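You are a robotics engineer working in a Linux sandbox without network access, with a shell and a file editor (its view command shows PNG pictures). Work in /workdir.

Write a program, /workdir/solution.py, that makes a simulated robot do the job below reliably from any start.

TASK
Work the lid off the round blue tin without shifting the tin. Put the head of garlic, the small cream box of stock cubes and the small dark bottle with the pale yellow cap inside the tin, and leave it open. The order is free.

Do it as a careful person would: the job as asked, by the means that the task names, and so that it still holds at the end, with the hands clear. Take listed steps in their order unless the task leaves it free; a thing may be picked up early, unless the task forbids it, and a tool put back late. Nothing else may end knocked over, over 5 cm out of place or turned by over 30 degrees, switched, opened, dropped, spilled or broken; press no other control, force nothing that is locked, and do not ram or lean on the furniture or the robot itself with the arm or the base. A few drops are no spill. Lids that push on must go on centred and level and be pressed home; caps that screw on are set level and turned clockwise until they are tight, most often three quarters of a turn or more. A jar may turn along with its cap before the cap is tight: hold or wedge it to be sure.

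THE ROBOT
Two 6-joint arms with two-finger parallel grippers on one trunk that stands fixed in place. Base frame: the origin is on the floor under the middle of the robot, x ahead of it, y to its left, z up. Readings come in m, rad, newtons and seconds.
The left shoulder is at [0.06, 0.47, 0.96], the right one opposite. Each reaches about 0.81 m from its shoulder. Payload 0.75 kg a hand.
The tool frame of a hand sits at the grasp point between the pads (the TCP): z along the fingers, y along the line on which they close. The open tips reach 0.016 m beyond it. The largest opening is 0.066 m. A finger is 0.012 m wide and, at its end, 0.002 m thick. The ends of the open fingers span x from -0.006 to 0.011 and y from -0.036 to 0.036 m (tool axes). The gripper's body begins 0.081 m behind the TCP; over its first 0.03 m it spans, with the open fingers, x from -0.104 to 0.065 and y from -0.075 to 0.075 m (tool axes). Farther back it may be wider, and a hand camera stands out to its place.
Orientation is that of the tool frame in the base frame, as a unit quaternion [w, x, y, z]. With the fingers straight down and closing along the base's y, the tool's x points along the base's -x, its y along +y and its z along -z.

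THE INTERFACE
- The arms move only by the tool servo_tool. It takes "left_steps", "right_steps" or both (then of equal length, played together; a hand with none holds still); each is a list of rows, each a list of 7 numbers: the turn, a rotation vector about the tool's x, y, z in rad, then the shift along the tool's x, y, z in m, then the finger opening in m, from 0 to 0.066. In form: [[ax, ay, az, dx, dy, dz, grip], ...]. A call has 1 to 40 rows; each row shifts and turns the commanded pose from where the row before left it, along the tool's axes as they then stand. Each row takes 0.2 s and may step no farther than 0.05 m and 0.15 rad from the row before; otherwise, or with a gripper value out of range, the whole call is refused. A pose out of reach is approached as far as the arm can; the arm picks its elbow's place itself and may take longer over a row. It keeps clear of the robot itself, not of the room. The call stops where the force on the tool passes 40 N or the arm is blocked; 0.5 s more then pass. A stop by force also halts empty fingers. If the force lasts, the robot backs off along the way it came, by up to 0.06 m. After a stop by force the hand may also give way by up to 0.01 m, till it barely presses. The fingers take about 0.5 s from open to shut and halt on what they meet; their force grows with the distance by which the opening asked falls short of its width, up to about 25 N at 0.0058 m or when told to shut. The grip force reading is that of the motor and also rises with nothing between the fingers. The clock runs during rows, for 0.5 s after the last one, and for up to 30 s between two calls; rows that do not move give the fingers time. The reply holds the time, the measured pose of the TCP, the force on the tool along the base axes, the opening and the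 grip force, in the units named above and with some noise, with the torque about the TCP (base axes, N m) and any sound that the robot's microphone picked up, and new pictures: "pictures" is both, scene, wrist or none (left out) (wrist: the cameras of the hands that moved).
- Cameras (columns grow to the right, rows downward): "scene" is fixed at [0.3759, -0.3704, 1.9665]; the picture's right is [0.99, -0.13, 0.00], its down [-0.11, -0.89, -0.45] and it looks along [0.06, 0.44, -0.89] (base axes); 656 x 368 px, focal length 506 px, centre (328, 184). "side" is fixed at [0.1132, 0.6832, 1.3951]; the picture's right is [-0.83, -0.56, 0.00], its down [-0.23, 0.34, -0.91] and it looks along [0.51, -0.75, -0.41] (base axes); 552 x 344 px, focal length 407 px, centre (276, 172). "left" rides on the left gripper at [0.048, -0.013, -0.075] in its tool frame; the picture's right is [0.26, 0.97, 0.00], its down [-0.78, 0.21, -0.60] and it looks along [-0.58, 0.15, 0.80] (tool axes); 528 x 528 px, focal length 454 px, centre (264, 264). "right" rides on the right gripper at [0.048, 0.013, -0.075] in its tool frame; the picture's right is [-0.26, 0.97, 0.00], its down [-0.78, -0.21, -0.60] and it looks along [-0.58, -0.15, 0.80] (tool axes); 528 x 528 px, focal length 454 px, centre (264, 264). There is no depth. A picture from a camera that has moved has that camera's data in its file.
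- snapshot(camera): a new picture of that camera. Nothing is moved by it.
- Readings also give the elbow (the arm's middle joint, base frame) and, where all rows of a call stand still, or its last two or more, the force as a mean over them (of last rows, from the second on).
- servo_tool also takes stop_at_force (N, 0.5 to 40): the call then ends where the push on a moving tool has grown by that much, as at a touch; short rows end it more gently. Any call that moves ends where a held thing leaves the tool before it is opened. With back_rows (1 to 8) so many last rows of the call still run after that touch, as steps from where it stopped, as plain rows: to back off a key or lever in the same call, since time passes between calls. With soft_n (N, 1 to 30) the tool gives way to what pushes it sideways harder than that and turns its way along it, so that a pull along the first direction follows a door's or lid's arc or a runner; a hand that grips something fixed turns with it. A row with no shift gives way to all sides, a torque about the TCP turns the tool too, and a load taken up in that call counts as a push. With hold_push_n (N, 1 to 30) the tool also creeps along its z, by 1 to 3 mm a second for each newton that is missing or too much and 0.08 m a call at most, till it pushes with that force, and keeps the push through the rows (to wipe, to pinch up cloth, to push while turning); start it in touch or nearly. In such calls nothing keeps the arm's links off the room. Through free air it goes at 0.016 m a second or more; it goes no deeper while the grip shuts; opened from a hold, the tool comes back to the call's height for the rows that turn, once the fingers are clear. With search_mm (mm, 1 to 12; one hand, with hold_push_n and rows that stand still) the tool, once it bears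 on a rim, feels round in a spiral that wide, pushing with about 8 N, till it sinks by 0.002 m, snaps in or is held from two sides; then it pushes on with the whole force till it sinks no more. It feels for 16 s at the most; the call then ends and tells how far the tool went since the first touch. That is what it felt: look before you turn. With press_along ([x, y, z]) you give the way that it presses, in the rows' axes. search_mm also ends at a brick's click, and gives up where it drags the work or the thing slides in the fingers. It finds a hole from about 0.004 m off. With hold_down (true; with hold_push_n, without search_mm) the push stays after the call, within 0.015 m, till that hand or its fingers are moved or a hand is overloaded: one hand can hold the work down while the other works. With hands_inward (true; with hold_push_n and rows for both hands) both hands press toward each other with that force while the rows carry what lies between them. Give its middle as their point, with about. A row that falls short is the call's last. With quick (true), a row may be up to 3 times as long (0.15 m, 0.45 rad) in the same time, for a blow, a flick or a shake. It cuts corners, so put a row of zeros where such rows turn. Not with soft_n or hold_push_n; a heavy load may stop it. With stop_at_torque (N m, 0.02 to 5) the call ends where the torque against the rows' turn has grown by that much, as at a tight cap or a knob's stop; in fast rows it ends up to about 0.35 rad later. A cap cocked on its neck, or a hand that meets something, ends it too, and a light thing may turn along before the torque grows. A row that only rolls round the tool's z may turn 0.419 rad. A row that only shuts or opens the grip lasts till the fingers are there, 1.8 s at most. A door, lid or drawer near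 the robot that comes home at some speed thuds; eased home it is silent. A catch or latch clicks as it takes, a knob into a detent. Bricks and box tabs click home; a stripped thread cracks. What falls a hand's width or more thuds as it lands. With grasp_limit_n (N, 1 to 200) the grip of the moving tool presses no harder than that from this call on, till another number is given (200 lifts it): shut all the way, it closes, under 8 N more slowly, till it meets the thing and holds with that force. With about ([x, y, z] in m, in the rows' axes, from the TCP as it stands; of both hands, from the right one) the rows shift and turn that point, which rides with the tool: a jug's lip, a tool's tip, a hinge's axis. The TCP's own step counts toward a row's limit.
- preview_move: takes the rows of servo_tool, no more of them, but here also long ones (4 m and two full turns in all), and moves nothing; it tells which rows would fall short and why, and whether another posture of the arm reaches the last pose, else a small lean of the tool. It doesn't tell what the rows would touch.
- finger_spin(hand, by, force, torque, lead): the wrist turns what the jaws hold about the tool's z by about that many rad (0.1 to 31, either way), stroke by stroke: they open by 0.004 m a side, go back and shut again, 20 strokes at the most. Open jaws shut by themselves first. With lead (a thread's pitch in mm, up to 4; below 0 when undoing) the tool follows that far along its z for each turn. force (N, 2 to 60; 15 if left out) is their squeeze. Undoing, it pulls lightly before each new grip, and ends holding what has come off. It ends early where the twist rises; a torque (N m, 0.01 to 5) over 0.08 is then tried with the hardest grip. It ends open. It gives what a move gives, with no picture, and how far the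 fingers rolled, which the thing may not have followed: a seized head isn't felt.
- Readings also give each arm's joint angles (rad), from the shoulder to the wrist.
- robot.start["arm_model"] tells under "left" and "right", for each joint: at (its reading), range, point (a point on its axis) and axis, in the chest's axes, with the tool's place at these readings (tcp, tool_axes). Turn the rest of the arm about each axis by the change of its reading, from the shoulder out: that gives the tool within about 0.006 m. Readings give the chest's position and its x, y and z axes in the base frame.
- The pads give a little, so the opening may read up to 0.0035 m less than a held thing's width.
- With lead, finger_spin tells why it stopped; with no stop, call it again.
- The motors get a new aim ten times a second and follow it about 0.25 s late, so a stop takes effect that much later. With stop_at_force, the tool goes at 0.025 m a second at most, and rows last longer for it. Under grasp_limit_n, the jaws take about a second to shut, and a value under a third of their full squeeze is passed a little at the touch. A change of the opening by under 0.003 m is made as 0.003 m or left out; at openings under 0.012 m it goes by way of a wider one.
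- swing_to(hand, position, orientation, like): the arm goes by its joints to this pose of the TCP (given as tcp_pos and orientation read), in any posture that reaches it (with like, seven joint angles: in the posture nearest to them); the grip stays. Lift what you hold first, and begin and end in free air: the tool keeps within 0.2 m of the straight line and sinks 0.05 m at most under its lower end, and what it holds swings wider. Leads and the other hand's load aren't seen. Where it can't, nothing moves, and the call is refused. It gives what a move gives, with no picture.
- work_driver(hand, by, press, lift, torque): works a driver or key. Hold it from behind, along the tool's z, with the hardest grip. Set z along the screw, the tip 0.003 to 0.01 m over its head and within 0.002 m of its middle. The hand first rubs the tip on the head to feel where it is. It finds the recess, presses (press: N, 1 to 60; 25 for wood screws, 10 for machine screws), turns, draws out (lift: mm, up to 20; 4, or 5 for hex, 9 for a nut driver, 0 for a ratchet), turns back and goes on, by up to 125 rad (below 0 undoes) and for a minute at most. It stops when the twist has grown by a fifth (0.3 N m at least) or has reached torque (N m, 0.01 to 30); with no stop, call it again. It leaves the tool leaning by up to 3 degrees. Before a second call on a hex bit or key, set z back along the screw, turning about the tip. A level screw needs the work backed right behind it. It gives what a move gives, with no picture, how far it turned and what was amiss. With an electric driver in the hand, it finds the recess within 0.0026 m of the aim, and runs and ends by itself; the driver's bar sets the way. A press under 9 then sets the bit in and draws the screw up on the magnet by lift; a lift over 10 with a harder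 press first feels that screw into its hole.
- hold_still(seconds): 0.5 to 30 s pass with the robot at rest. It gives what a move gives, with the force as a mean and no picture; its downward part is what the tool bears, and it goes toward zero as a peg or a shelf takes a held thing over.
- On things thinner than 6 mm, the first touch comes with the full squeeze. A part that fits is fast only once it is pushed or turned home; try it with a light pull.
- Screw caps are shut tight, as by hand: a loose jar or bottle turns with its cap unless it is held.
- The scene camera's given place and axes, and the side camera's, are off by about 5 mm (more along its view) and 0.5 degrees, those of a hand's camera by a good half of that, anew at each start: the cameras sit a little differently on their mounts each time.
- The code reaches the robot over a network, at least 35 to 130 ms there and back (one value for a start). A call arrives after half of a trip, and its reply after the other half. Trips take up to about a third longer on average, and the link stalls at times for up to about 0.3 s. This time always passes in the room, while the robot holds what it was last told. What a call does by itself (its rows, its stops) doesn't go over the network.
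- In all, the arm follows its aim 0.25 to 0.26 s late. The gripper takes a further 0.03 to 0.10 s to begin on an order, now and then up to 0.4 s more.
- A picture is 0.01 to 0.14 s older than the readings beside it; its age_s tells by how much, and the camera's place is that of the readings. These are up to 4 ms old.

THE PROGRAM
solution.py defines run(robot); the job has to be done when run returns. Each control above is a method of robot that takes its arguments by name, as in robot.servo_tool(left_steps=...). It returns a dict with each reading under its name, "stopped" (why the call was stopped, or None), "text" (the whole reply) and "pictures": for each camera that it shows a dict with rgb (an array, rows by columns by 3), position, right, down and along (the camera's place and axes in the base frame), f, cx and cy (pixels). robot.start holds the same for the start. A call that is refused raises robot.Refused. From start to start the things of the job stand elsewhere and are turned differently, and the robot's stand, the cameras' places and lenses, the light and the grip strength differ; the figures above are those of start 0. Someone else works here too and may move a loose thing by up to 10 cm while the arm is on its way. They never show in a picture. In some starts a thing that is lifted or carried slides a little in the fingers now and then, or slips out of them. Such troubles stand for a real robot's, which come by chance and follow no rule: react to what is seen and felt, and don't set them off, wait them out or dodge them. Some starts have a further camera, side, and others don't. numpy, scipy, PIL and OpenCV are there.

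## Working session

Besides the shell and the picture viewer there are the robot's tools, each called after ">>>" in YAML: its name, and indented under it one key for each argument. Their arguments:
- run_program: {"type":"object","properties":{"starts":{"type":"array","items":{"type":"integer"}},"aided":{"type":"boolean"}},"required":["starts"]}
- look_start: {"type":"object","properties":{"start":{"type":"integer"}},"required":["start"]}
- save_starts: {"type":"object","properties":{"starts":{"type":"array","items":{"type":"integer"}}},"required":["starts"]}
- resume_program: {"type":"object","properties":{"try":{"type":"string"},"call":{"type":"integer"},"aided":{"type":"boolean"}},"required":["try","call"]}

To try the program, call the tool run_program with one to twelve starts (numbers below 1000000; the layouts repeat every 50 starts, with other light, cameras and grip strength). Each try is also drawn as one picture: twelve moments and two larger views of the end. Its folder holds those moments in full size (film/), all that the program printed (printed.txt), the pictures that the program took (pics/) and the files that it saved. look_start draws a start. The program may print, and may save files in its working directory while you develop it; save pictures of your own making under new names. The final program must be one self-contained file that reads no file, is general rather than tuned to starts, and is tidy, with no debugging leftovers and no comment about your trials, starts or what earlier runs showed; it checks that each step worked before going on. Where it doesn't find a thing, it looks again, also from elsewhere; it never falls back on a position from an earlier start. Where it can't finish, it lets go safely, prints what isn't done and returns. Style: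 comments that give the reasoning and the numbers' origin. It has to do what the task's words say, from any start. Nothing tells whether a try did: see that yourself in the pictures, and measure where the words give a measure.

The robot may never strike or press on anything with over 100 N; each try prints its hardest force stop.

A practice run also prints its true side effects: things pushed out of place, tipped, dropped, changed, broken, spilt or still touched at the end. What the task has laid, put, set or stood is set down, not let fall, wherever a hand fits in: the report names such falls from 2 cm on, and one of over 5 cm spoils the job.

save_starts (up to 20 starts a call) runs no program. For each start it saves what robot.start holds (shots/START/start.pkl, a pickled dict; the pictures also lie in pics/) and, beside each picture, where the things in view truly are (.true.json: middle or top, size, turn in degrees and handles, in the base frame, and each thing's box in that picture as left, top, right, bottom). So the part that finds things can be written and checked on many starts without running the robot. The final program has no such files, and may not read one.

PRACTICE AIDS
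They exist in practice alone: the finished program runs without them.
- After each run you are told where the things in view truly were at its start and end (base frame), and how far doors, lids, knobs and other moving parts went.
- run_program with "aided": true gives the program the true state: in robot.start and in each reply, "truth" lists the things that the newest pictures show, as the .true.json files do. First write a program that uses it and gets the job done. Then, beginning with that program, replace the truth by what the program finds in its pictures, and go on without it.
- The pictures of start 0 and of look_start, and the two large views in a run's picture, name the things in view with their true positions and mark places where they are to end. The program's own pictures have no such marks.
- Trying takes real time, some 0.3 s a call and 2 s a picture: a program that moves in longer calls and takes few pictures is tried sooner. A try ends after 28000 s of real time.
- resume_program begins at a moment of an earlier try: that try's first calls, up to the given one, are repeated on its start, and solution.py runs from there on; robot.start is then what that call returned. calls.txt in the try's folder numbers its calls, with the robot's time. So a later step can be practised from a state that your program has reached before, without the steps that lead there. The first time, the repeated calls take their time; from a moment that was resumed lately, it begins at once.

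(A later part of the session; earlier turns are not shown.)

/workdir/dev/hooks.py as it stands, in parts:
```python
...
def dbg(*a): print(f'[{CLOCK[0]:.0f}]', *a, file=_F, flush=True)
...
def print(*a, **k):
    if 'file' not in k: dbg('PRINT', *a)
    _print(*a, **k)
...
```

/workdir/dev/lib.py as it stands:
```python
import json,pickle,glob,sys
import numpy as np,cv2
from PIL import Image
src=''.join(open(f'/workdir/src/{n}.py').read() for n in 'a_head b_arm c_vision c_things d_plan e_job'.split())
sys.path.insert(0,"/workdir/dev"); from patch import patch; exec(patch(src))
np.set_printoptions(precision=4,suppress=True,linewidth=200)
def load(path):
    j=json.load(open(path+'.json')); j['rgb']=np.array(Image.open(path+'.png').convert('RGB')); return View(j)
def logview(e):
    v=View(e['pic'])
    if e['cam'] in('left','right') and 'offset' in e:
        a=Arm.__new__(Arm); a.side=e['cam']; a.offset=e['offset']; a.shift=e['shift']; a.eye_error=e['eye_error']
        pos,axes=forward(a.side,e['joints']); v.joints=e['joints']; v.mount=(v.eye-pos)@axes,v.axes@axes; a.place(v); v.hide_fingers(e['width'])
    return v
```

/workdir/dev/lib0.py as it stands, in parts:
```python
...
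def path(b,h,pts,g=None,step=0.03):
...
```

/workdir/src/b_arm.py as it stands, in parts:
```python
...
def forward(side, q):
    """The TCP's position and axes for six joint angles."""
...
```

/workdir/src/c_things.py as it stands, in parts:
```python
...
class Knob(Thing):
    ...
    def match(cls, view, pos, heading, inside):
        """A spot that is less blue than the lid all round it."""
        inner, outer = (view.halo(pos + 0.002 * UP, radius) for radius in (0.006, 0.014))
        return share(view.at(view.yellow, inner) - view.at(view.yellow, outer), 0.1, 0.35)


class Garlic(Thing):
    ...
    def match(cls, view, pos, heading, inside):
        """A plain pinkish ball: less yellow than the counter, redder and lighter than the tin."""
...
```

```bash
cd /workdir; cat > dev/t36.py <<'EOF'
import sys; sys.path.insert(0,'/workdir/dev')
from lib import *
import re,os
n=Counter()
for r in sorted(glob.glob('/workdir/runs/0*')):
    if not os.path.exists(r+'/dbg.txt') or not os.path.exists(r+'/moves.pkl'): continue
    lines=open(r+'/dbg.txt').read().split('\n'); M=pickle.load(open(r+'/moves.pkl','rb')); L=pickle.load(open(r+'/log.pkl','rb'))
    got=None
    for l in lines:
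        m=re.match(r'\[(\d+)\] GOT (.*) err',l)
        if m: got=(int(m[1]),m[2]); n[m[2]]+=1
        m=re.match(r'\[(\d+)\] STOP.*row (\d+).*left the tool',l)
        if m and got:
            t=int(m[1]); before=[x for x in M if x['clock']<=got[0]+0.6][-1]; after=[x for x in M if x['clock']>t-0.6]
            p0=forward(before['side'],before['q'])[0]; p1=forward(after[0]['side'],after[0]['q0'])[0]
            name={'box':'box of stock cubes','hea':'head of garlic','sma':'bottle of vanilla essence'}[got[1][:3]]
            a=[e['T'][name] for e in L if e['clock']<got[0] and name in e['T']]; b=[e['T'][name] for e in L if e['clock']>t and name in e['T']]
            print(r[-12:],got[1][:8],'row',m[2],'dt',t-got[0],'hand',((p1-p0)*1000).round(),'thing',a and b and ((np.array(b[0]['centre'])-a[-1]['centre'])*1000).round(),b and b[0]['tilt'])
print(n)
EOF
python dev/t36.py; grep -l "small bottle: the.*\(left the tool\|slipped\)" runs/0*/printed.txt; ls -d runs/01[4-9]* runs/02* | wc -l
```

```text
/018_start14 box of s row 7 dt 2 hand [-2. -2. 97.] thing [ 2. -1.  0.] 0
020_start100 box of s row 7 dt 3 hand [ -4.  -3. 101.] thing [-1.  1.  0.] 0
020_start100 small bo row 6 dt 2 hand [-17.   6.  67.] thing [ 1. -1.  0.] 0
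020_start110 small bo row 6 dt 2 hand [-9.  6. 58.] thing [-5. -3.  0.] 0
021_start153 box of s row 7 dt 3 hand [-0. -1. 97.] thing [6. 1. 0.] 0
021_start158 box of s row 5 dt 2 hand [-3.  1. 73.] thing [ 0. -1.  0.] 0
023_start200 small bo row 7 dt 3 hand [-23.   6.  84.] thing [-54. -53. -36.] 90
023_start201 small bo row 7 dt 2 hand [-5. -2. 99.] thing [-38. -67. -36.] 90
023_start202 box of s row 7 dt 2 hand [-13. -24.  89.] thing [-38.  16. -10.] 90
023_start208 box of s row 6 dt 3 hand [-2.  0. 78.] thing [-2.  1.  0.] 0
Counter({'box of stock cubes': 46, 'small bottle': 42, 'head of garlic': 40})
runs/019_start60/printed.txt
runs/019_start65/printed.txt
runs/019_start66/printed.txt
runs/019_start68/printed.txt
runs/020_start100/printed.txt
runs/020_start110/printed.txt
runs/023_start200/printed.txt
runs/023_start201/printed.txt
56
```

```bash
cd /workdir && awk 'length>100 {print FILENAME": "FNR": "$0}' src/*.py; wc -l src/*.py; cat dev/build.sh; ls
```

```text
src/c_things.py: 243:         return pos - short[:, None] * axes[..., 2], axes, cost + 300 * short + HOPELESS * (short > 0.01)
   73 src/a_head.py
  254 src/b_arm.py
  317 src/c_things.py
  288 src/c_vision.py
  180 src/d_plan.py
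  515 src/e_job.py
 1627 total
#!/bin/bash
cd /workdir
cat src/a_head.py src/b_arm.py src/c_vision.py src/c_things.py src/d_plan.py src/e_job.py > solution.py
[ "$1" = final ] || { python dev/patch.py; cat dev/hooks.py >> solution.py; }
[ -n "$2" ] && cat dev/$2 >> solution.py
(cd /tmp && python -c "exec(open('/workdir/solution.py').read())") && wc -l solution.py
dbg.txt
dev
pics
runs
shots
solution.py
src
start0
```

```bash
cd /workdir && cat src/a_head.py src/b_arm.py
```

```text
"""Open the round blue tin and put the garlic, the stock cubes and the small bottle into it."""

import itertools
from collections import Counter
from types import SimpleNamespace

import cv2
import numpy as np
from scipy.optimize import least_squares
from scipy.spatial.transform import Rotation

# Sizes in metres, measured on the counter and on the things themselves.
COUNTER = 0.91
TIN_RADIUS, RIM, TIN_FLOOR = 0.098, 0.995, 0.914
LID_RADIUS, LID_TOP, LID_SKIRT = 0.1003, 0.995, 0.014
KNOB_HEIGHT = 0.015
OPEN = 0.066
UP = np.array([0.0, 0.0, 1.0])


class Trouble(Exception):
    """A step did not work; the text says what was seen or felt."""


def turn(vector):
    """The rotation matrix of a rotation vector, or of each in an array of them."""
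    vector = np.array(vector, float)
    return Rotation.from_rotvec(vector.reshape(-1, 3)).as_matrix().reshape(vector.shape + (3,))


def turn_between(a, b):
    """The rotation vector, in base axes, that takes orientation a to b."""
    return Rotation.from_matrix(b @ a.T).as_rotvec()


def about(axis, angle):
    """Turns about a base axis (0, 1, 2 for x, y, z) by one angle or by an array of them."""
    matrix = np.zeros(np.shape(angle) + (3, 3))
    i, j = (axis + 1) % 3, (axis + 2) % 3
    matrix[..., axis, axis] = 1
    matrix[..., i, i] = matrix[..., j, j] = np.cos(angle)
    matrix[..., j, i] = np.sin(angle)
    matrix[..., i, j] = -matrix[..., j, i]
    return matrix


def tool_axes(heading, tilt, roll=0.0):
    """Fingers down but swung forward by tilt toward heading; unrolled, the camera is behind."""
    return about(2, heading) @ about(1, np.pi - tilt) @ about(2, roll)


def level(angle):
    return np.array([np.cos(angle), np.sin(angle), 0.0])


def at_height(point, z):
    return np.array([point[0], point[1], z])


def apart(a, b):
    """Distance as seen from above."""
    return np.linalg.norm(np.asarray(a)[..., :2] - np.asarray(b)[..., :2], axis=-1)


def ramp(x, low, high):
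    return np.clip((x - low) / (high - low), 0.0, 1.0)


def grid(*values):
    """All combinations of the values, as one flat array for each."""
    return [v.ravel() for v in np.meshgrid(*values, indexing="ij")]


# ---------------------------------------------------------------------------------- the arms

# Link lengths and the kink of the upper arm follow from robot.start["arm_model"].
SHOULDER = {"left": np.array([0.06, 0.47, 0.96]), "right": np.array([0.06, -0.47, 0.96])}
SIGNS = {"left": np.array([-1, 1, 1, -1, 1, -1]), "right": np.ones(6)}
UPPER_ARM, FOREARM, HAND, KINK = 0.30594, 0.3, 0.1997, 0.1974
# The wrist's joints stay about 0.1 rad inside their ranges, which leaves room for the
# calibration and for the friction lead.
WRIST_BEND, WRIST_ROLL = 2.10, 2.9
# A nearly straight wrist has to spin its two roll joints to make the smallest turn.
WRIST_STRAIGHT = 0.2
# How far the wrist may get from the shoulder, and what that adds to a plan's cost. Toward
# full stretch (0.606) the joints' friction alone reads as nearly the 40 N that stop a move.
STRETCHES = ((0.580, 0.0), (0.590, 2.0), (0.597, 5.0))


def forward(side, q):
    """The TCP's position and axes for six joint angles."""
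    swing = about(2, q[0])
    fore = swing @ about(1, q[1] + q[2])
    axes = fore @ about(2, q[3]) @ about(1, q[4]) @ about(2, q[5])
    elbow = SHOULDER[side] + swing @ about(1, q[1] + KINK)[:, 2] * UPPER_ARM
    return elbow + fore[:, 2] * FOREARM + axes[:, 2] * HAND, axes


def inverse(side, pos, axes):
    """Joint angles (elbow up) and the wrist's distance, for one pose or an array of them."""
    wrist = pos - axes[..., 2] * HAND - SHOULDER[side]
    span = np.linalg.norm(wrist, axis=-1)
    cosine = np.minimum(span, 0.602) ** 2 - UPPER_ARM ** 2 - FOREARM ** 2
    bend = np.arccos(np.clip(cosine / (2 * UPPER_ARM * FOREARM), -1, 1))
    swing = np.arctan2(wrist[..., 1], wrist[..., 0])
    lift = (np.arctan2(np.hypot(wrist[..., 0], wrist[..., 1]), wrist[..., 2])
            - np.arctan2(FOREARM * np.sin(bend), UPPER_ARM + FOREARM * np.cos(bend)))
    rest = np.swapaxes(about(2, swing) @ about(1, lift + bend), -1, -2) @ axes
    q = np.stack([swing, lift - KINK, bend + KINK,
                  np.arctan2(rest[..., 1, 2], rest[..., 0, 2]),
                  np.arccos(np.clip(rest[..., 2, 2], -1, 1)),
                  np.arctan2(rest[..., 2, 1], -rest[..., 2, 0])], axis=-1)
    return q, span


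def between(a, b, step, angle, roll=0.0):
    """Poses from a (left out) to b. The wrist goes straight, so it stays within reach. Of
    the turn, roll is made about the tool's own z and the rest by the shortest way."""
    swing = turn_between(a[1], b[1] @ about(2, -roll))
    wrist_a, wrist_b = a[0] - a[1][:, 2] * HAND, b[0] - b[1][:, 2] * HAND
    whole = np.linalg.norm(swing + roll * a[1][:, 2])
    n = int(np.ceil(max(np.linalg.norm(b[0] - a[0]) / step, whole / angle, 1e-6)))
    part = np.arange(1, n + 1) / n
    axes = turn(part[:, None] * swing) @ a[1] @ about(2, part * roll)
    return list(zip(wrist_a + part[:, None] * (wrist_b - wrist_a) + axes[..., 2] * HAND, axes))


class Reach:
    """What an arm gets at, with its wrist no farther from the shoulder than stretch."""

    def __init__(self, arm, stretch=STRETCHES[0][0]):
        self.side, self.shift, self.stretch = arm.side, arm.shift, stretch
        self.shoulder = SHOULDER[arm.side] + arm.shift

    def heading(self, point):
        d = point - self.shoulder
        return np.arctan2(d[..., 1], d[..., 0])

    def judge(self, pos, axes):
        """Whether the poses are near enough, and whether they suit the wrist."""
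        q, span = inverse(self.side, pos - self.shift, axes)
        return ((span <= self.stretch) & (q[..., 4] < WRIST_BEND),
                (q[..., 4] > WRIST_STRAIGHT) & (np.abs(q[..., [3, 5]]) < WRIST_ROLL).all(axis=-1))

    def covers(self, pos, axes):
        return np.logical_and(*self.judge(pos, axes))

    def lean(self, pos, axes):
        """Bring poses into reach by swinging the fingers away from the shoulder."""
        pos, axes = np.broadcast_arrays(np.asarray(pos)[..., None], axes)
        pos, axes = pos[..., 0], axes.copy()
        out = np.cross(pos - self.shoulder, UP)
        out /= np.linalg.norm(out, axis=-1, keepdims=True)
        flat_pos, flat_out, flat = pos.reshape(-1, 3), out.reshape(-1, 3), axes.reshape(-1, 3, 3)
        left = np.arange(len(flat))
        for _ in range(30):
            left = left[~self.judge(flat_pos[left], flat[left])[0]]
            if not len(left):
                break
            flat[left] = turn(0.03 * flat_out[left]) @ flat[left]
        return pos, axes

    def pull_in(self, pos, axes):
        """Bring poses into reach by moving them level toward the shoulder, then by leaning."""
        wrist = pos - axes[..., 2] * HAND - self.shoulder
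        allowed = np.sqrt(np.maximum((self.stretch - 0.001) ** 2 - wrist[..., 2:] ** 2, 0.01))
        excess = 1 - allowed / np.linalg.norm(wrist[..., :2], axis=-1, keepdims=True)
        return self.lean(pos - np.maximum(excess, 0) * wrist * [1, 1, 0], axes)


class Arm:
    """One arm, moved and read in true coordinates.

    Two errors lie between a command and the fingertips. Friction makes each joint stop short
    of its aim, so commands lead the wanted path by that much. And the joints are read a few
    degrees off, which calibrate() measures with the hand's camera.
    """

    def __init__(self, robot, side):
        self.robot, self.side = robot, side
        self.offset, self.shift, self.eye_error = np.zeros(6), np.zeros(3), np.zeros(3)
        self.opening, self.heard = OPEN, ""
        self.way_back = None    # for a load: the way down to where it was taken, and the opening
        self.take(robot.start)
        self.start_anew()

    def take(self, reply):
        self.joints = np.delete(reply[self.side + "_joint angles"], 2) * SIGNS[self.side]
        self.width = reply[self.side + "_width"]
        lines = reply.get("text", "").splitlines()
        self.heard += "".join(line for line in lines if line.startswith("heard"))

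    def start_anew(self):
        """After a stop or a swing the robot's commanded pose is the measured one."""
        self.goal, self.aim = self.joints, forward(self.side, self.joints)
        self.way, self.trim = np.zeros(6), np.zeros(6)

    def pose(self):
        pos, axes = forward(self.side, self.joints + self.offset)
        return pos + self.shift, axes

    def solve(self, pos, axes):
        """The joint readings at which the hand truly has this pose."""
        return inverse(self.side, pos - self.shift, axes)[0] - self.offset

    def lag(self, q, way):
        """Where the joints rest relative to their aim after moving the given ways (rad).

        Both parts were measured by moving each joint to and fro; the shoulder's grow with
        the reach, as its load does.
        """
        far = apart(forward(self.side, q)[0], SHOULDER[self.side]) - 0.36
        sag = np.array([0, 2 + 50 * far, 1 - 15 * far, 0, 2 + 15 * far, 0])
        friction = np.array([2.5, 15.5 + 21 * far, 8.5, 4, 4.5, 3])
        return (sag - way * friction) / 1000

    def rows(self, path):
        """The rows that take the hand along the path; the aim moves on with them."""
        rows = []
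        for pose in path:
            q = self.solve(*pose)
            q[4] = min(q[4], WRIST_BEND + 0.07)
            # A joint that has under 3 mrad to go is led only in part, so it does not hunt.
            self.way, self.goal = np.clip(self.way + (q - self.goal) / 0.003, -1, 1), q
            pos, axes = forward(self.side, q - self.lag(q, self.way))
            aim = pos - self.trim[:3], turn(-self.trim[3:]) @ axes
            for pos, axes in between(self.aim, aim, 0.045, 0.14):
                rows.append([*(self.aim[1].T @ turn_between(self.aim[1], axes)).tolist(),
                             *(self.aim[1].T @ (pos - self.aim[0])).tolist(), self.opening])
                self.aim = pos, axes
        return rows + [[0.0] * 6 + [self.opening]]

    def send(self, rows, **options):
        """Play the rows. False after a force stop that stretch explains; Trouble after others."""
        for k in range(0, len(rows), 40):
            reply = self.robot.servo_tool(**{self.side + "_steps": rows[k:k + 40]}, **options)
            self.take(reply)
            stop = reply["stopped"] or ("out of reach" if "out of reach" in reply["text"] else "")
            if stop:
                self.start_anew()
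                if "force" in stop and inverse(self.side, *self.aim)[1] > 0.555:
                    return False
                reason = stop.split(";")[0].split("): ")[-1]
                raise Trouble(f"the {self.side} arm stopped: {reason}")
        return True

    def follow(self, poses, step=0.03):
        """Go through the poses, by at most step (m) a row."""
        path = [self.pose()]
        for pose in poses:
            part = between(path[-1], pose, step, 0.1)
            roll = np.array([self.solve(*each)[5] for each in path[-1:] + part])
            # A jump of a whole turn means that the short way crosses the end of the roll's range.
            if np.abs(np.diff(roll)).max() > 4.5:
                part = between(path[-1], pose, step, 0.1, roll[-1] - roll[0])
            path += part
        for _ in range(4):
            self.goal = self.joints
            if self.send(self.rows(path[1:] or path)):
                return
            pos, axes = self.pose()
            off = [np.linalg.norm(p - pos) + 0.1 * np.linalg.norm(a - axes) for p, a in path]
            path = path[np.argmin(off):]
        raise Trouble(f"the {self.side} arm keeps being stopped by force")

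    def creep(self, pose):
        """Take a small step on from the last command rather than from where the hand is. A joint
        that has run ahead so keeps its lead; turned round, that would stall the hand."""
        if not self.send(self.rows([pose])):
            self.follow([pose])

    def allow_for(self, pose):
        """Offset all further commands by what the hand, in free air, misses this pose by."""
        pos, axes = self.pose()
        miss = np.r_[pos - pose[0], turn_between(pose[1], axes)]
        self.trim = np.clip(self.trim + miss, -0.02, 0.02)

    def settle(self, way, across=0.0025, up=0.003):
        """Mend the miss at the end of a way down, and say what is left of it.

        A joint that turns back has first to cross its friction, which is not known well enough
        for small steps; so the hand backs off and comes in again. Free moves end within 1 cm:
        a hand that stays higher than that rests on something and must not be pushed on.
        """
        for _ in range(2):
            miss = self.pose()[0] - way[-1][0]
            if miss[2] > 0.012 or (np.linalg.norm(miss[:2]) < across and abs(miss[2]) < up):
                break
            self.allow_for(way[-1])
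            self.follow(way[-2:], 0.012)
        return self.pose()[0] - way[-1][0]

    def grip(self, opening, **options):
        self.opening = float(np.clip(opening, 0.0, OPEN))
        for _ in range(3):
            if self.send([[0.0] * 6 + [self.opening]] * 2, **options):
                break

    def holds(self):
        """The thinnest thing of the job is 2 cm across, so empty jaws shut much farther."""
        return self.opening == 0 and self.width > 0.012

    def swing(self, pos, axes):
        """Go by the joints to a pose as it is read, and into the posture that inverse() has."""
        x, y, z, w = Rotation.from_matrix(axes).as_quat()
        like = np.insert(inverse(self.side, pos, axes)[0] * SIGNS[self.side], 2, 0.0)
        self.take(self.robot.swing_to(hand=self.side, position=pos.tolist(),
                                      orientation=[w, x, y, z], like=like.tolist()))
        self.start_anew()

    def look(self):
        """A picture from the hand, placed where the camera truly is."""
        view = View(self.robot.snapshot(camera=self.side)["pictures"][self.side])
        pos, axes = forward(self.side, self.joints)
        view.joints = self.joints
        view.mount = (view.eye - pos) @ axes, view.axes @ axes
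        self.place(view)
        view.hide_fingers(self.width)
        return view

    def place(self, view):
        pos, axes = forward(self.side, view.joints + self.offset)
        view.hand = pos + self.shift, axes
        view.eye = view.hand[0] + axes @ (view.mount[0] - self.eye_error)
        view.axes = view.mount[1] @ axes.T
```

```bash
cd /workdir && cat src/c_vision.py
```

```text
# ------------------------------------------------------------------------------ the pictures

# The outline of an open finger's end in tool axes, and the wider part behind it.
FINGER = np.array([[0.0168, 0.0572, -0.030], [0.0088, 0.0333, 0.016],
                   [-0.0014, 0.0333, 0.016], [-0.0175, 0.0377, -0.030]])
FINGER_ROOT = np.array([[0.026, 0.060, -0.050], [0.026, 0.039, -0.050],
                        [-0.030, 0.039, -0.058], [-0.030, 0.060, -0.058]])


def blur(image, sigma):
    return cv2.GaussianBlur(image, (0, 0), sigma)


class View:
    """A picture with its camera. Colours are kept as logarithms, so that shade only changes
    the light and a colour cast only adds a constant to the two tints."""

    def __init__(self, picture):
        self.rgb = picture["rgb"]
        self.eye = np.array(picture["position"], float)
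        self.axes = np.array([picture["right"], picture["down"], picture["along"]], float)
        self.f = picture["f"]
        self.centre = np.array([picture["cx"], picture["cy"]]) - 0.5
        self.smooth = blur(self.rgb.astype(np.float32), 0.8)
        logs = np.log(self.smooth + 6)
        self.red = logs[..., 0] - logs[..., 1]
        self.yellow = logs[..., 1] - logs[..., 2]
        self.warm = self.red + self.yellow
        # Light is counted from that of the beige counter, which fills much of any picture.
        beige = logs[..., 0][(self.warm > 0.1) & (self.warm < 0.5)]
        usual = float(np.percentile(beige if beige.size > 1000 else logs, 70))
        self.light = logs[..., 0] - usual
        self.white = logs[..., 2] - np.abs(self.yellow) - usual
        self.free = np.ones(self.light.shape, np.float32)

    def project(self, points):
        local = (np.asarray(points) - self.eye) @ self.axes.T
        return self.centre + self.f * local[..., :2] / np.maximum(local[..., 2:], 1e-3)

    def ray(self, pixels):
        d = (np.asarray(pixels, float) - self.centre) / self.f
        d = d @ self.axes[:2] + self.axes[2]
        return d / np.linalg.norm(d, axis=-1, keepdims=True)

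    def on_level(self, pixels, z):
        d = self.ray(pixels)
        return self.eye + d * (z - self.eye[2]) / np.minimum(d[..., 2:], -1e-3)

    def sample(self, image, pixels):
        """Values of an image at the pixels; zero outside the picture."""
        flat = np.asarray(pixels, np.float32).reshape(-1, 2)
        rows = np.pad(flat, ((0, -len(flat) % 1024), (0, 0))).reshape(-1, 1024, 2)
        values = cv2.remap(image, rows, None, cv2.INTER_LINEAR).ravel()
        return values[:len(flat)].reshape(pixels.shape[:-1])

    def at(self, image, points):
        """Values of an image at points in space; NaN where they are out of sight."""
        pixels = self.project(points)
        return np.where(self.sample(self.free, pixels) > 0.99, self.sample(image, pixels), np.nan)

    def halo(self, centres, radius, count=12):
        """A ring round each centre, square to the line of sight: the outline of a ball."""
        sight = centres - self.eye
        across = np.cross(sight, self.axes[0])
        across /= np.linalg.norm(across, axis=-1, keepdims=True)
        other = np.cross(sight, across) / np.linalg.norm(sight, axis=-1, keepdims=True)
        a = np.arange(count)[:, None] * 2 * np.pi / count
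        ring = np.cos(a) * across[:, None] + np.sin(a) * other[:, None]
        return centres[:, None] + radius * ring

    def error(self, point):
        """The covariance of a place found at a known height. Across the view it is good to a
        hundredth of the distance; along it, 5 mm in height count the more the flatter it is."""
        line = point - self.eye
        ahead = line[:2] / (np.linalg.norm(line[:2]) + 1e-9)
        across = 0.01 * np.linalg.norm(line)
        along = across + 0.005 * np.linalg.norm(line[:2]) / abs(line[2])
        return np.eye(2) * across ** 2 + np.outer(ahead, ahead) * (along ** 2 - across ** 2)

    def hide(self, points, margin=2):
        hull = cv2.convexHull(np.clip(self.project(points), -4000, 4000).astype(np.int32))
        cv2.fillConvexPoly(self.free, hull, 0)
        cv2.polylines(self.free, [hull], True, 0, 2 * margin + 1)

    def hide_fingers(self, width):
        self.free[:] = 1
        finger = np.vstack([FINGER, FINGER_ROOT]) + [0, (width - OPEN) / 2, 0]
        for side in (1, -1):
            self.hide(self.hand[0] + (finger * [1, side, 1]) @ self.hand[1].T)


def share(values, low, high):
    """How far the values have come from low to high, on average. Hidden ones count as 0.3."""
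    return np.nan_to_num(ramp(values, low, high), nan=0.3).mean(axis=-1)


def rings(profile, n=48):
    """Points on a body of revolution, from its (radius, height) pairs."""
    a = np.arange(n) * 2 * np.pi / n
    return np.vstack([np.c_[r * np.cos(a), r * np.sin(a), np.full(n, z)] for r, z in profile])


def along_line(view, pos, axes, corners, spacing=4.0):
    """Evenly spread points on a line of the body, with their outward normals in the picture."""
    px = view.project(pos + corners @ axes.T)
    length = np.r_[0, np.cumsum(np.linalg.norm(np.diff(px, axis=0), axis=1))]
    count = int(np.clip(length[-1] / spacing, 24, 240))
    at = (np.arange(count) + 0.5) * length[-1] / count
    k = np.clip(np.searchsorted(length, at) - 1, 0, len(px) - 2)
    part = ((at - length[k]) / (length[k + 1] - length[k] + 1e-9))[:, None]
    d = px[k + 1] - px[k]
    d /= np.linalg.norm(d, axis=1, keepdims=True) + 1e-9
    return corners[k] + part * (corners[k + 1] - corners[k]), np.c_[d[:, 1], -d[:, 0]]


def silhouette(body):
    """The outline of a convex body, as a function of the view and the body's pose."""
    def outline(view, pos, axes):
        px = view.project(pos + body @ axes.T).astype(np.float32)
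        hull = cv2.convexHull(px, returnPoints=False).ravel()
        return along_line(view, pos, axes, body[np.r_[hull, hull[0]]])
    return outline


def finger_outline(view, pos, axes):
    parts = [along_line(view, pos, axes, line, 3) for line in (FINGER[::-1], FINGER * [1, -1, 1])]
    return np.vstack([p[0] for p in parts]), np.vstack([p[1] for p in parts])


def find_edges(view, feature, px, normals, reach):
    """Along each normal: how far off the steepest fall of the feature lies, and how deep it is."""
    side = int(np.clip(reach / 3, 2, 5))
    steps = np.arange(-reach - side, reach + side + 1)
    lines = px[:, None] + steps[None, :, None] * normals[:, None]
    kernel = np.r_[np.arange(1, side + 1), 0, -np.arange(side, 0, -1)].astype(np.float32)
    kernel /= kernel[:side].sum()
    free = cv2.erode(view.sample(view.free, lines), np.ones((1, len(kernel))))[:, side:-side] > 0.99
    fall = cv2.filter2D(view.sample(feature, lines), -1, kernel[None])[:, side:-side] * free
    best = np.argmax(fall * (1 - 0.3 * (steps[side:-side] / reach) ** 2), axis=1)
    i, k = np.arange(len(px)), np.clip(best, 1, 2 * reach - 1)
    a, b, c = fall[i, k - 1], fall[i, k], fall[i, k + 1]
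    fine = np.clip(0.5 * (a - c) / np.minimum(a - 2 * b + c, -1e-6), -1, 1)
    return k + fine - reach, fall[i, best], free[:, reach]


class Fit:
    """Moves an outline onto the edges of a feature image that is high inside the thing.

    spread says how far the pose may be off (three shifts, three turns); the search narrows
    through reaches (pixels); a fall of the feature by step counts as a full edge.
    """

    def __init__(self, view, feature, outline, pos, axes, spread, reaches, step=0.3):
        spread, x = np.asarray(spread, float), np.zeros(6)

        def pose(x):
            return pos + x[:3] * spread[:3], turn(x[3:] * spread[3:]) @ axes

        def pixels(x):
            p, r = pose(x)
            return view.project(p + points @ r.T)

        def across(x):
            return (pixels(x) * normals).sum(axis=1)

        for reach in reaches:
            points, normals = outline(view, *pose(x))
            off, fall, seen = find_edges(view, feature, pixels(x), normals, reach)
            edges = pixels(x) + off[:, None] * normals
            goal, trust = across(x) + off, ramp(fall, 0.3 * step, step)
            for scale in np.geomspace(reach, max(1.0, reach / 6), 5):
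                now = across(x)
                slope = np.stack([(across(x + 1e-3 * e) - now) / 1e-3 for e in np.eye(6)], axis=1)
                weight = trust / (1 + ((goal - now) / scale) ** 2) ** 2 / (2.0 + scale) ** 2
                x = x + np.linalg.solve(slope.T @ (slope * weight[:, None]) + np.eye(6),
                                        slope.T @ (weight * (goal - now)) - x)
        hit = trust * (np.abs(goal - across(x)) < 2.5) * seen
        self.pos, self.axes = pose(x)
        self.quality = hit.sum() / max(seen.sum(), 1)
        self.seen = seen.mean()
        self.edges = edges[hit > 0.2]


LID_OUTLINE = silhouette(rings([(LID_RADIUS, 0.0)], 96))
TIN_OUTLINE = silhouette(rings([(TIN_RADIUS, 0.0), (TIN_RADIUS, COUNTER - RIM)], 96))


def reaches_for(view, centre, distance):
    """Search widths in pixels, from what the distance makes at the centre down to a few."""
    first = distance * view.f / np.linalg.norm(centre - view.eye)
    return np.geomspace(np.clip(first, 6, 70), 4, 6).round().astype(int).tolist() + [4]


def fit_lid(view, centre, spread=0.03, rise=0.03, tip=0.06):
    """The edge of the lid's top. The walls get less light and are under half as blue."""
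    blue = view.smooth[..., 2] - view.smooth[..., 0]
    top = blue[(view.yellow < -0.35) & (view.free > 0)]
    feature = np.clip(blue / max(np.percentile(top, 70) if top.size else 0, 40), 0.15, 1.0)
    return Fit(view, feature.astype(np.float32), LID_OUTLINE, centre, np.eye(3),
               [spread, spread, rise, tip, tip, 0], reaches_for(view, centre, 1.4 * spread))


def fit_tin(view, centre):
    """The open tin's outline: blue outside and grey inside, it is colder than the counter."""
    return Fit(view, ramp(view.warm, 0.2, -0.1), TIN_OUTLINE, centre, np.eye(3),
               [0.01, 0.01, 0, 0, 0, 0], reaches_for(view, centre, 0.02))


def find_tin(view, centre):
    """The middle of the open tin's rim: at the centre, else up to 12 cm off; or None."""
    dx, dy = grid(*[np.arange(-0.12, 0.121, 0.02)] * 2)
    for k in np.argsort(np.hypot(dx, dy)):
        fit = fit_tin(view, centre + [dx[k], dy[k], 0.0])
        if fit.quality > 0.75:
            return fit.pos
    return None


def blueness(view, centres):
    """How much of a lid-sized disc round each centre has the lid's deep blue."""
    disc = np.asarray(centres)[..., None, :] + rings([(0.03, 0), (0.06, 0), (0.085, 0)], 12)
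    return share(-view.at(view.yellow, disc), 0.25, 0.4)


def find_lid(view, z):
    """The middle of the lid's top, taken to lie at height z; None if it is not in view."""
    x, y = grid(np.arange(0.25, 0.85, 0.01), np.arange(-0.7, 0.8, 0.01))
    centres = np.c_[x, y, np.full(len(x), z)]
    score = blueness(view, centres)
    if score.max() < 0.7:
        return None
    middle = centres[score > score.max() - 0.02].mean(axis=0)
    fit = fit_lid(view, middle, spread=0.02, rise=0.0, tip=0.0)
    return fit.pos if fit.quality > 0.4 else middle


def bare(view, points):
    """Whether the picture shows plain counter or steel at the points: no deep colour or dark."""
    plain = ((view.light > -1.3) & (np.abs(view.red - 0.04) < 0.16)
             & (np.abs(view.yellow - 0.07) < 0.18))
    return view.at(blur(plain.astype(np.float32), 2), points) > 0.5


def find_eye_error(views):
    """The camera sits up to 3 mm off its given place; the fingertips in its pictures show it."""
    found = []
    for view in views:
        view.free[:] = 1
        dark = 1 - ramp(np.log(view.smooth.max(axis=2) + 6), 4.1, 4.9)
        fit = Fit(view, dark, finger_outline, *view.hand, [0.004] * 3 + [0] * 3, (40, 30, 16, 8, 4))
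        if fit.quality > 0.6:
            found.append((fit.pos - view.hand[0]) @ view.hand[1])
    return np.median(found, axis=0) if found else np.zeros(3)


def calibrate(arm, views, centre):
    """Find the joint offsets with which all views show the lid level and at the given centre."""
    sights = []
    for view in views:
        fit = fit_lid(view, centre)
        if fit.quality > 0.45 and fit.seen > 0.4:
            sights.append((view, fit.edges))
    if len(sights) < 3:
        return False
    # Expected sizes: 2 to 3 degrees a joint, and the scene camera's error for the centre.
    spread = np.array([0.02, 0.015, 0.015, 0.045, 0.03, 0.045, 0.012, 0.012, 0.004])

    def misses(x):
        arm.offset, arm.shift = np.split(x * spread, [6])
        parts = [x]
        for view, edges in sights:
            arm.place(view)
            out = view.on_level(edges, centre[2]) - centre
            out /= np.linalg.norm(out, axis=1, keepdims=True)
            rim = centre + LID_RADIUS * out
            tangent = view.project(rim + 0.001 * np.cross(UP, out)) - view.project(rim)
            normal = tangent[:, ::-1] * [1, -1] / np.linalg.norm(tangent, axis=1, keepdims=True)
            # The points of one outline err together: a view counts as six of one pixel each.
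            off = ((edges - view.project(rim)) * normal).sum(axis=1)
            parts.append(off * np.sqrt(6 / len(edges)))
        return np.concatenate(parts)

    best = least_squares(misses, np.r_[arm.offset, arm.shift] / spread).x
    # The last call of misses() also leaves the arm with the best values.
    pixels_off = np.sqrt(np.sum(misses(best)[9:] ** 2) / (6 * len(sights)))
    return pixels_off < 4.0
```

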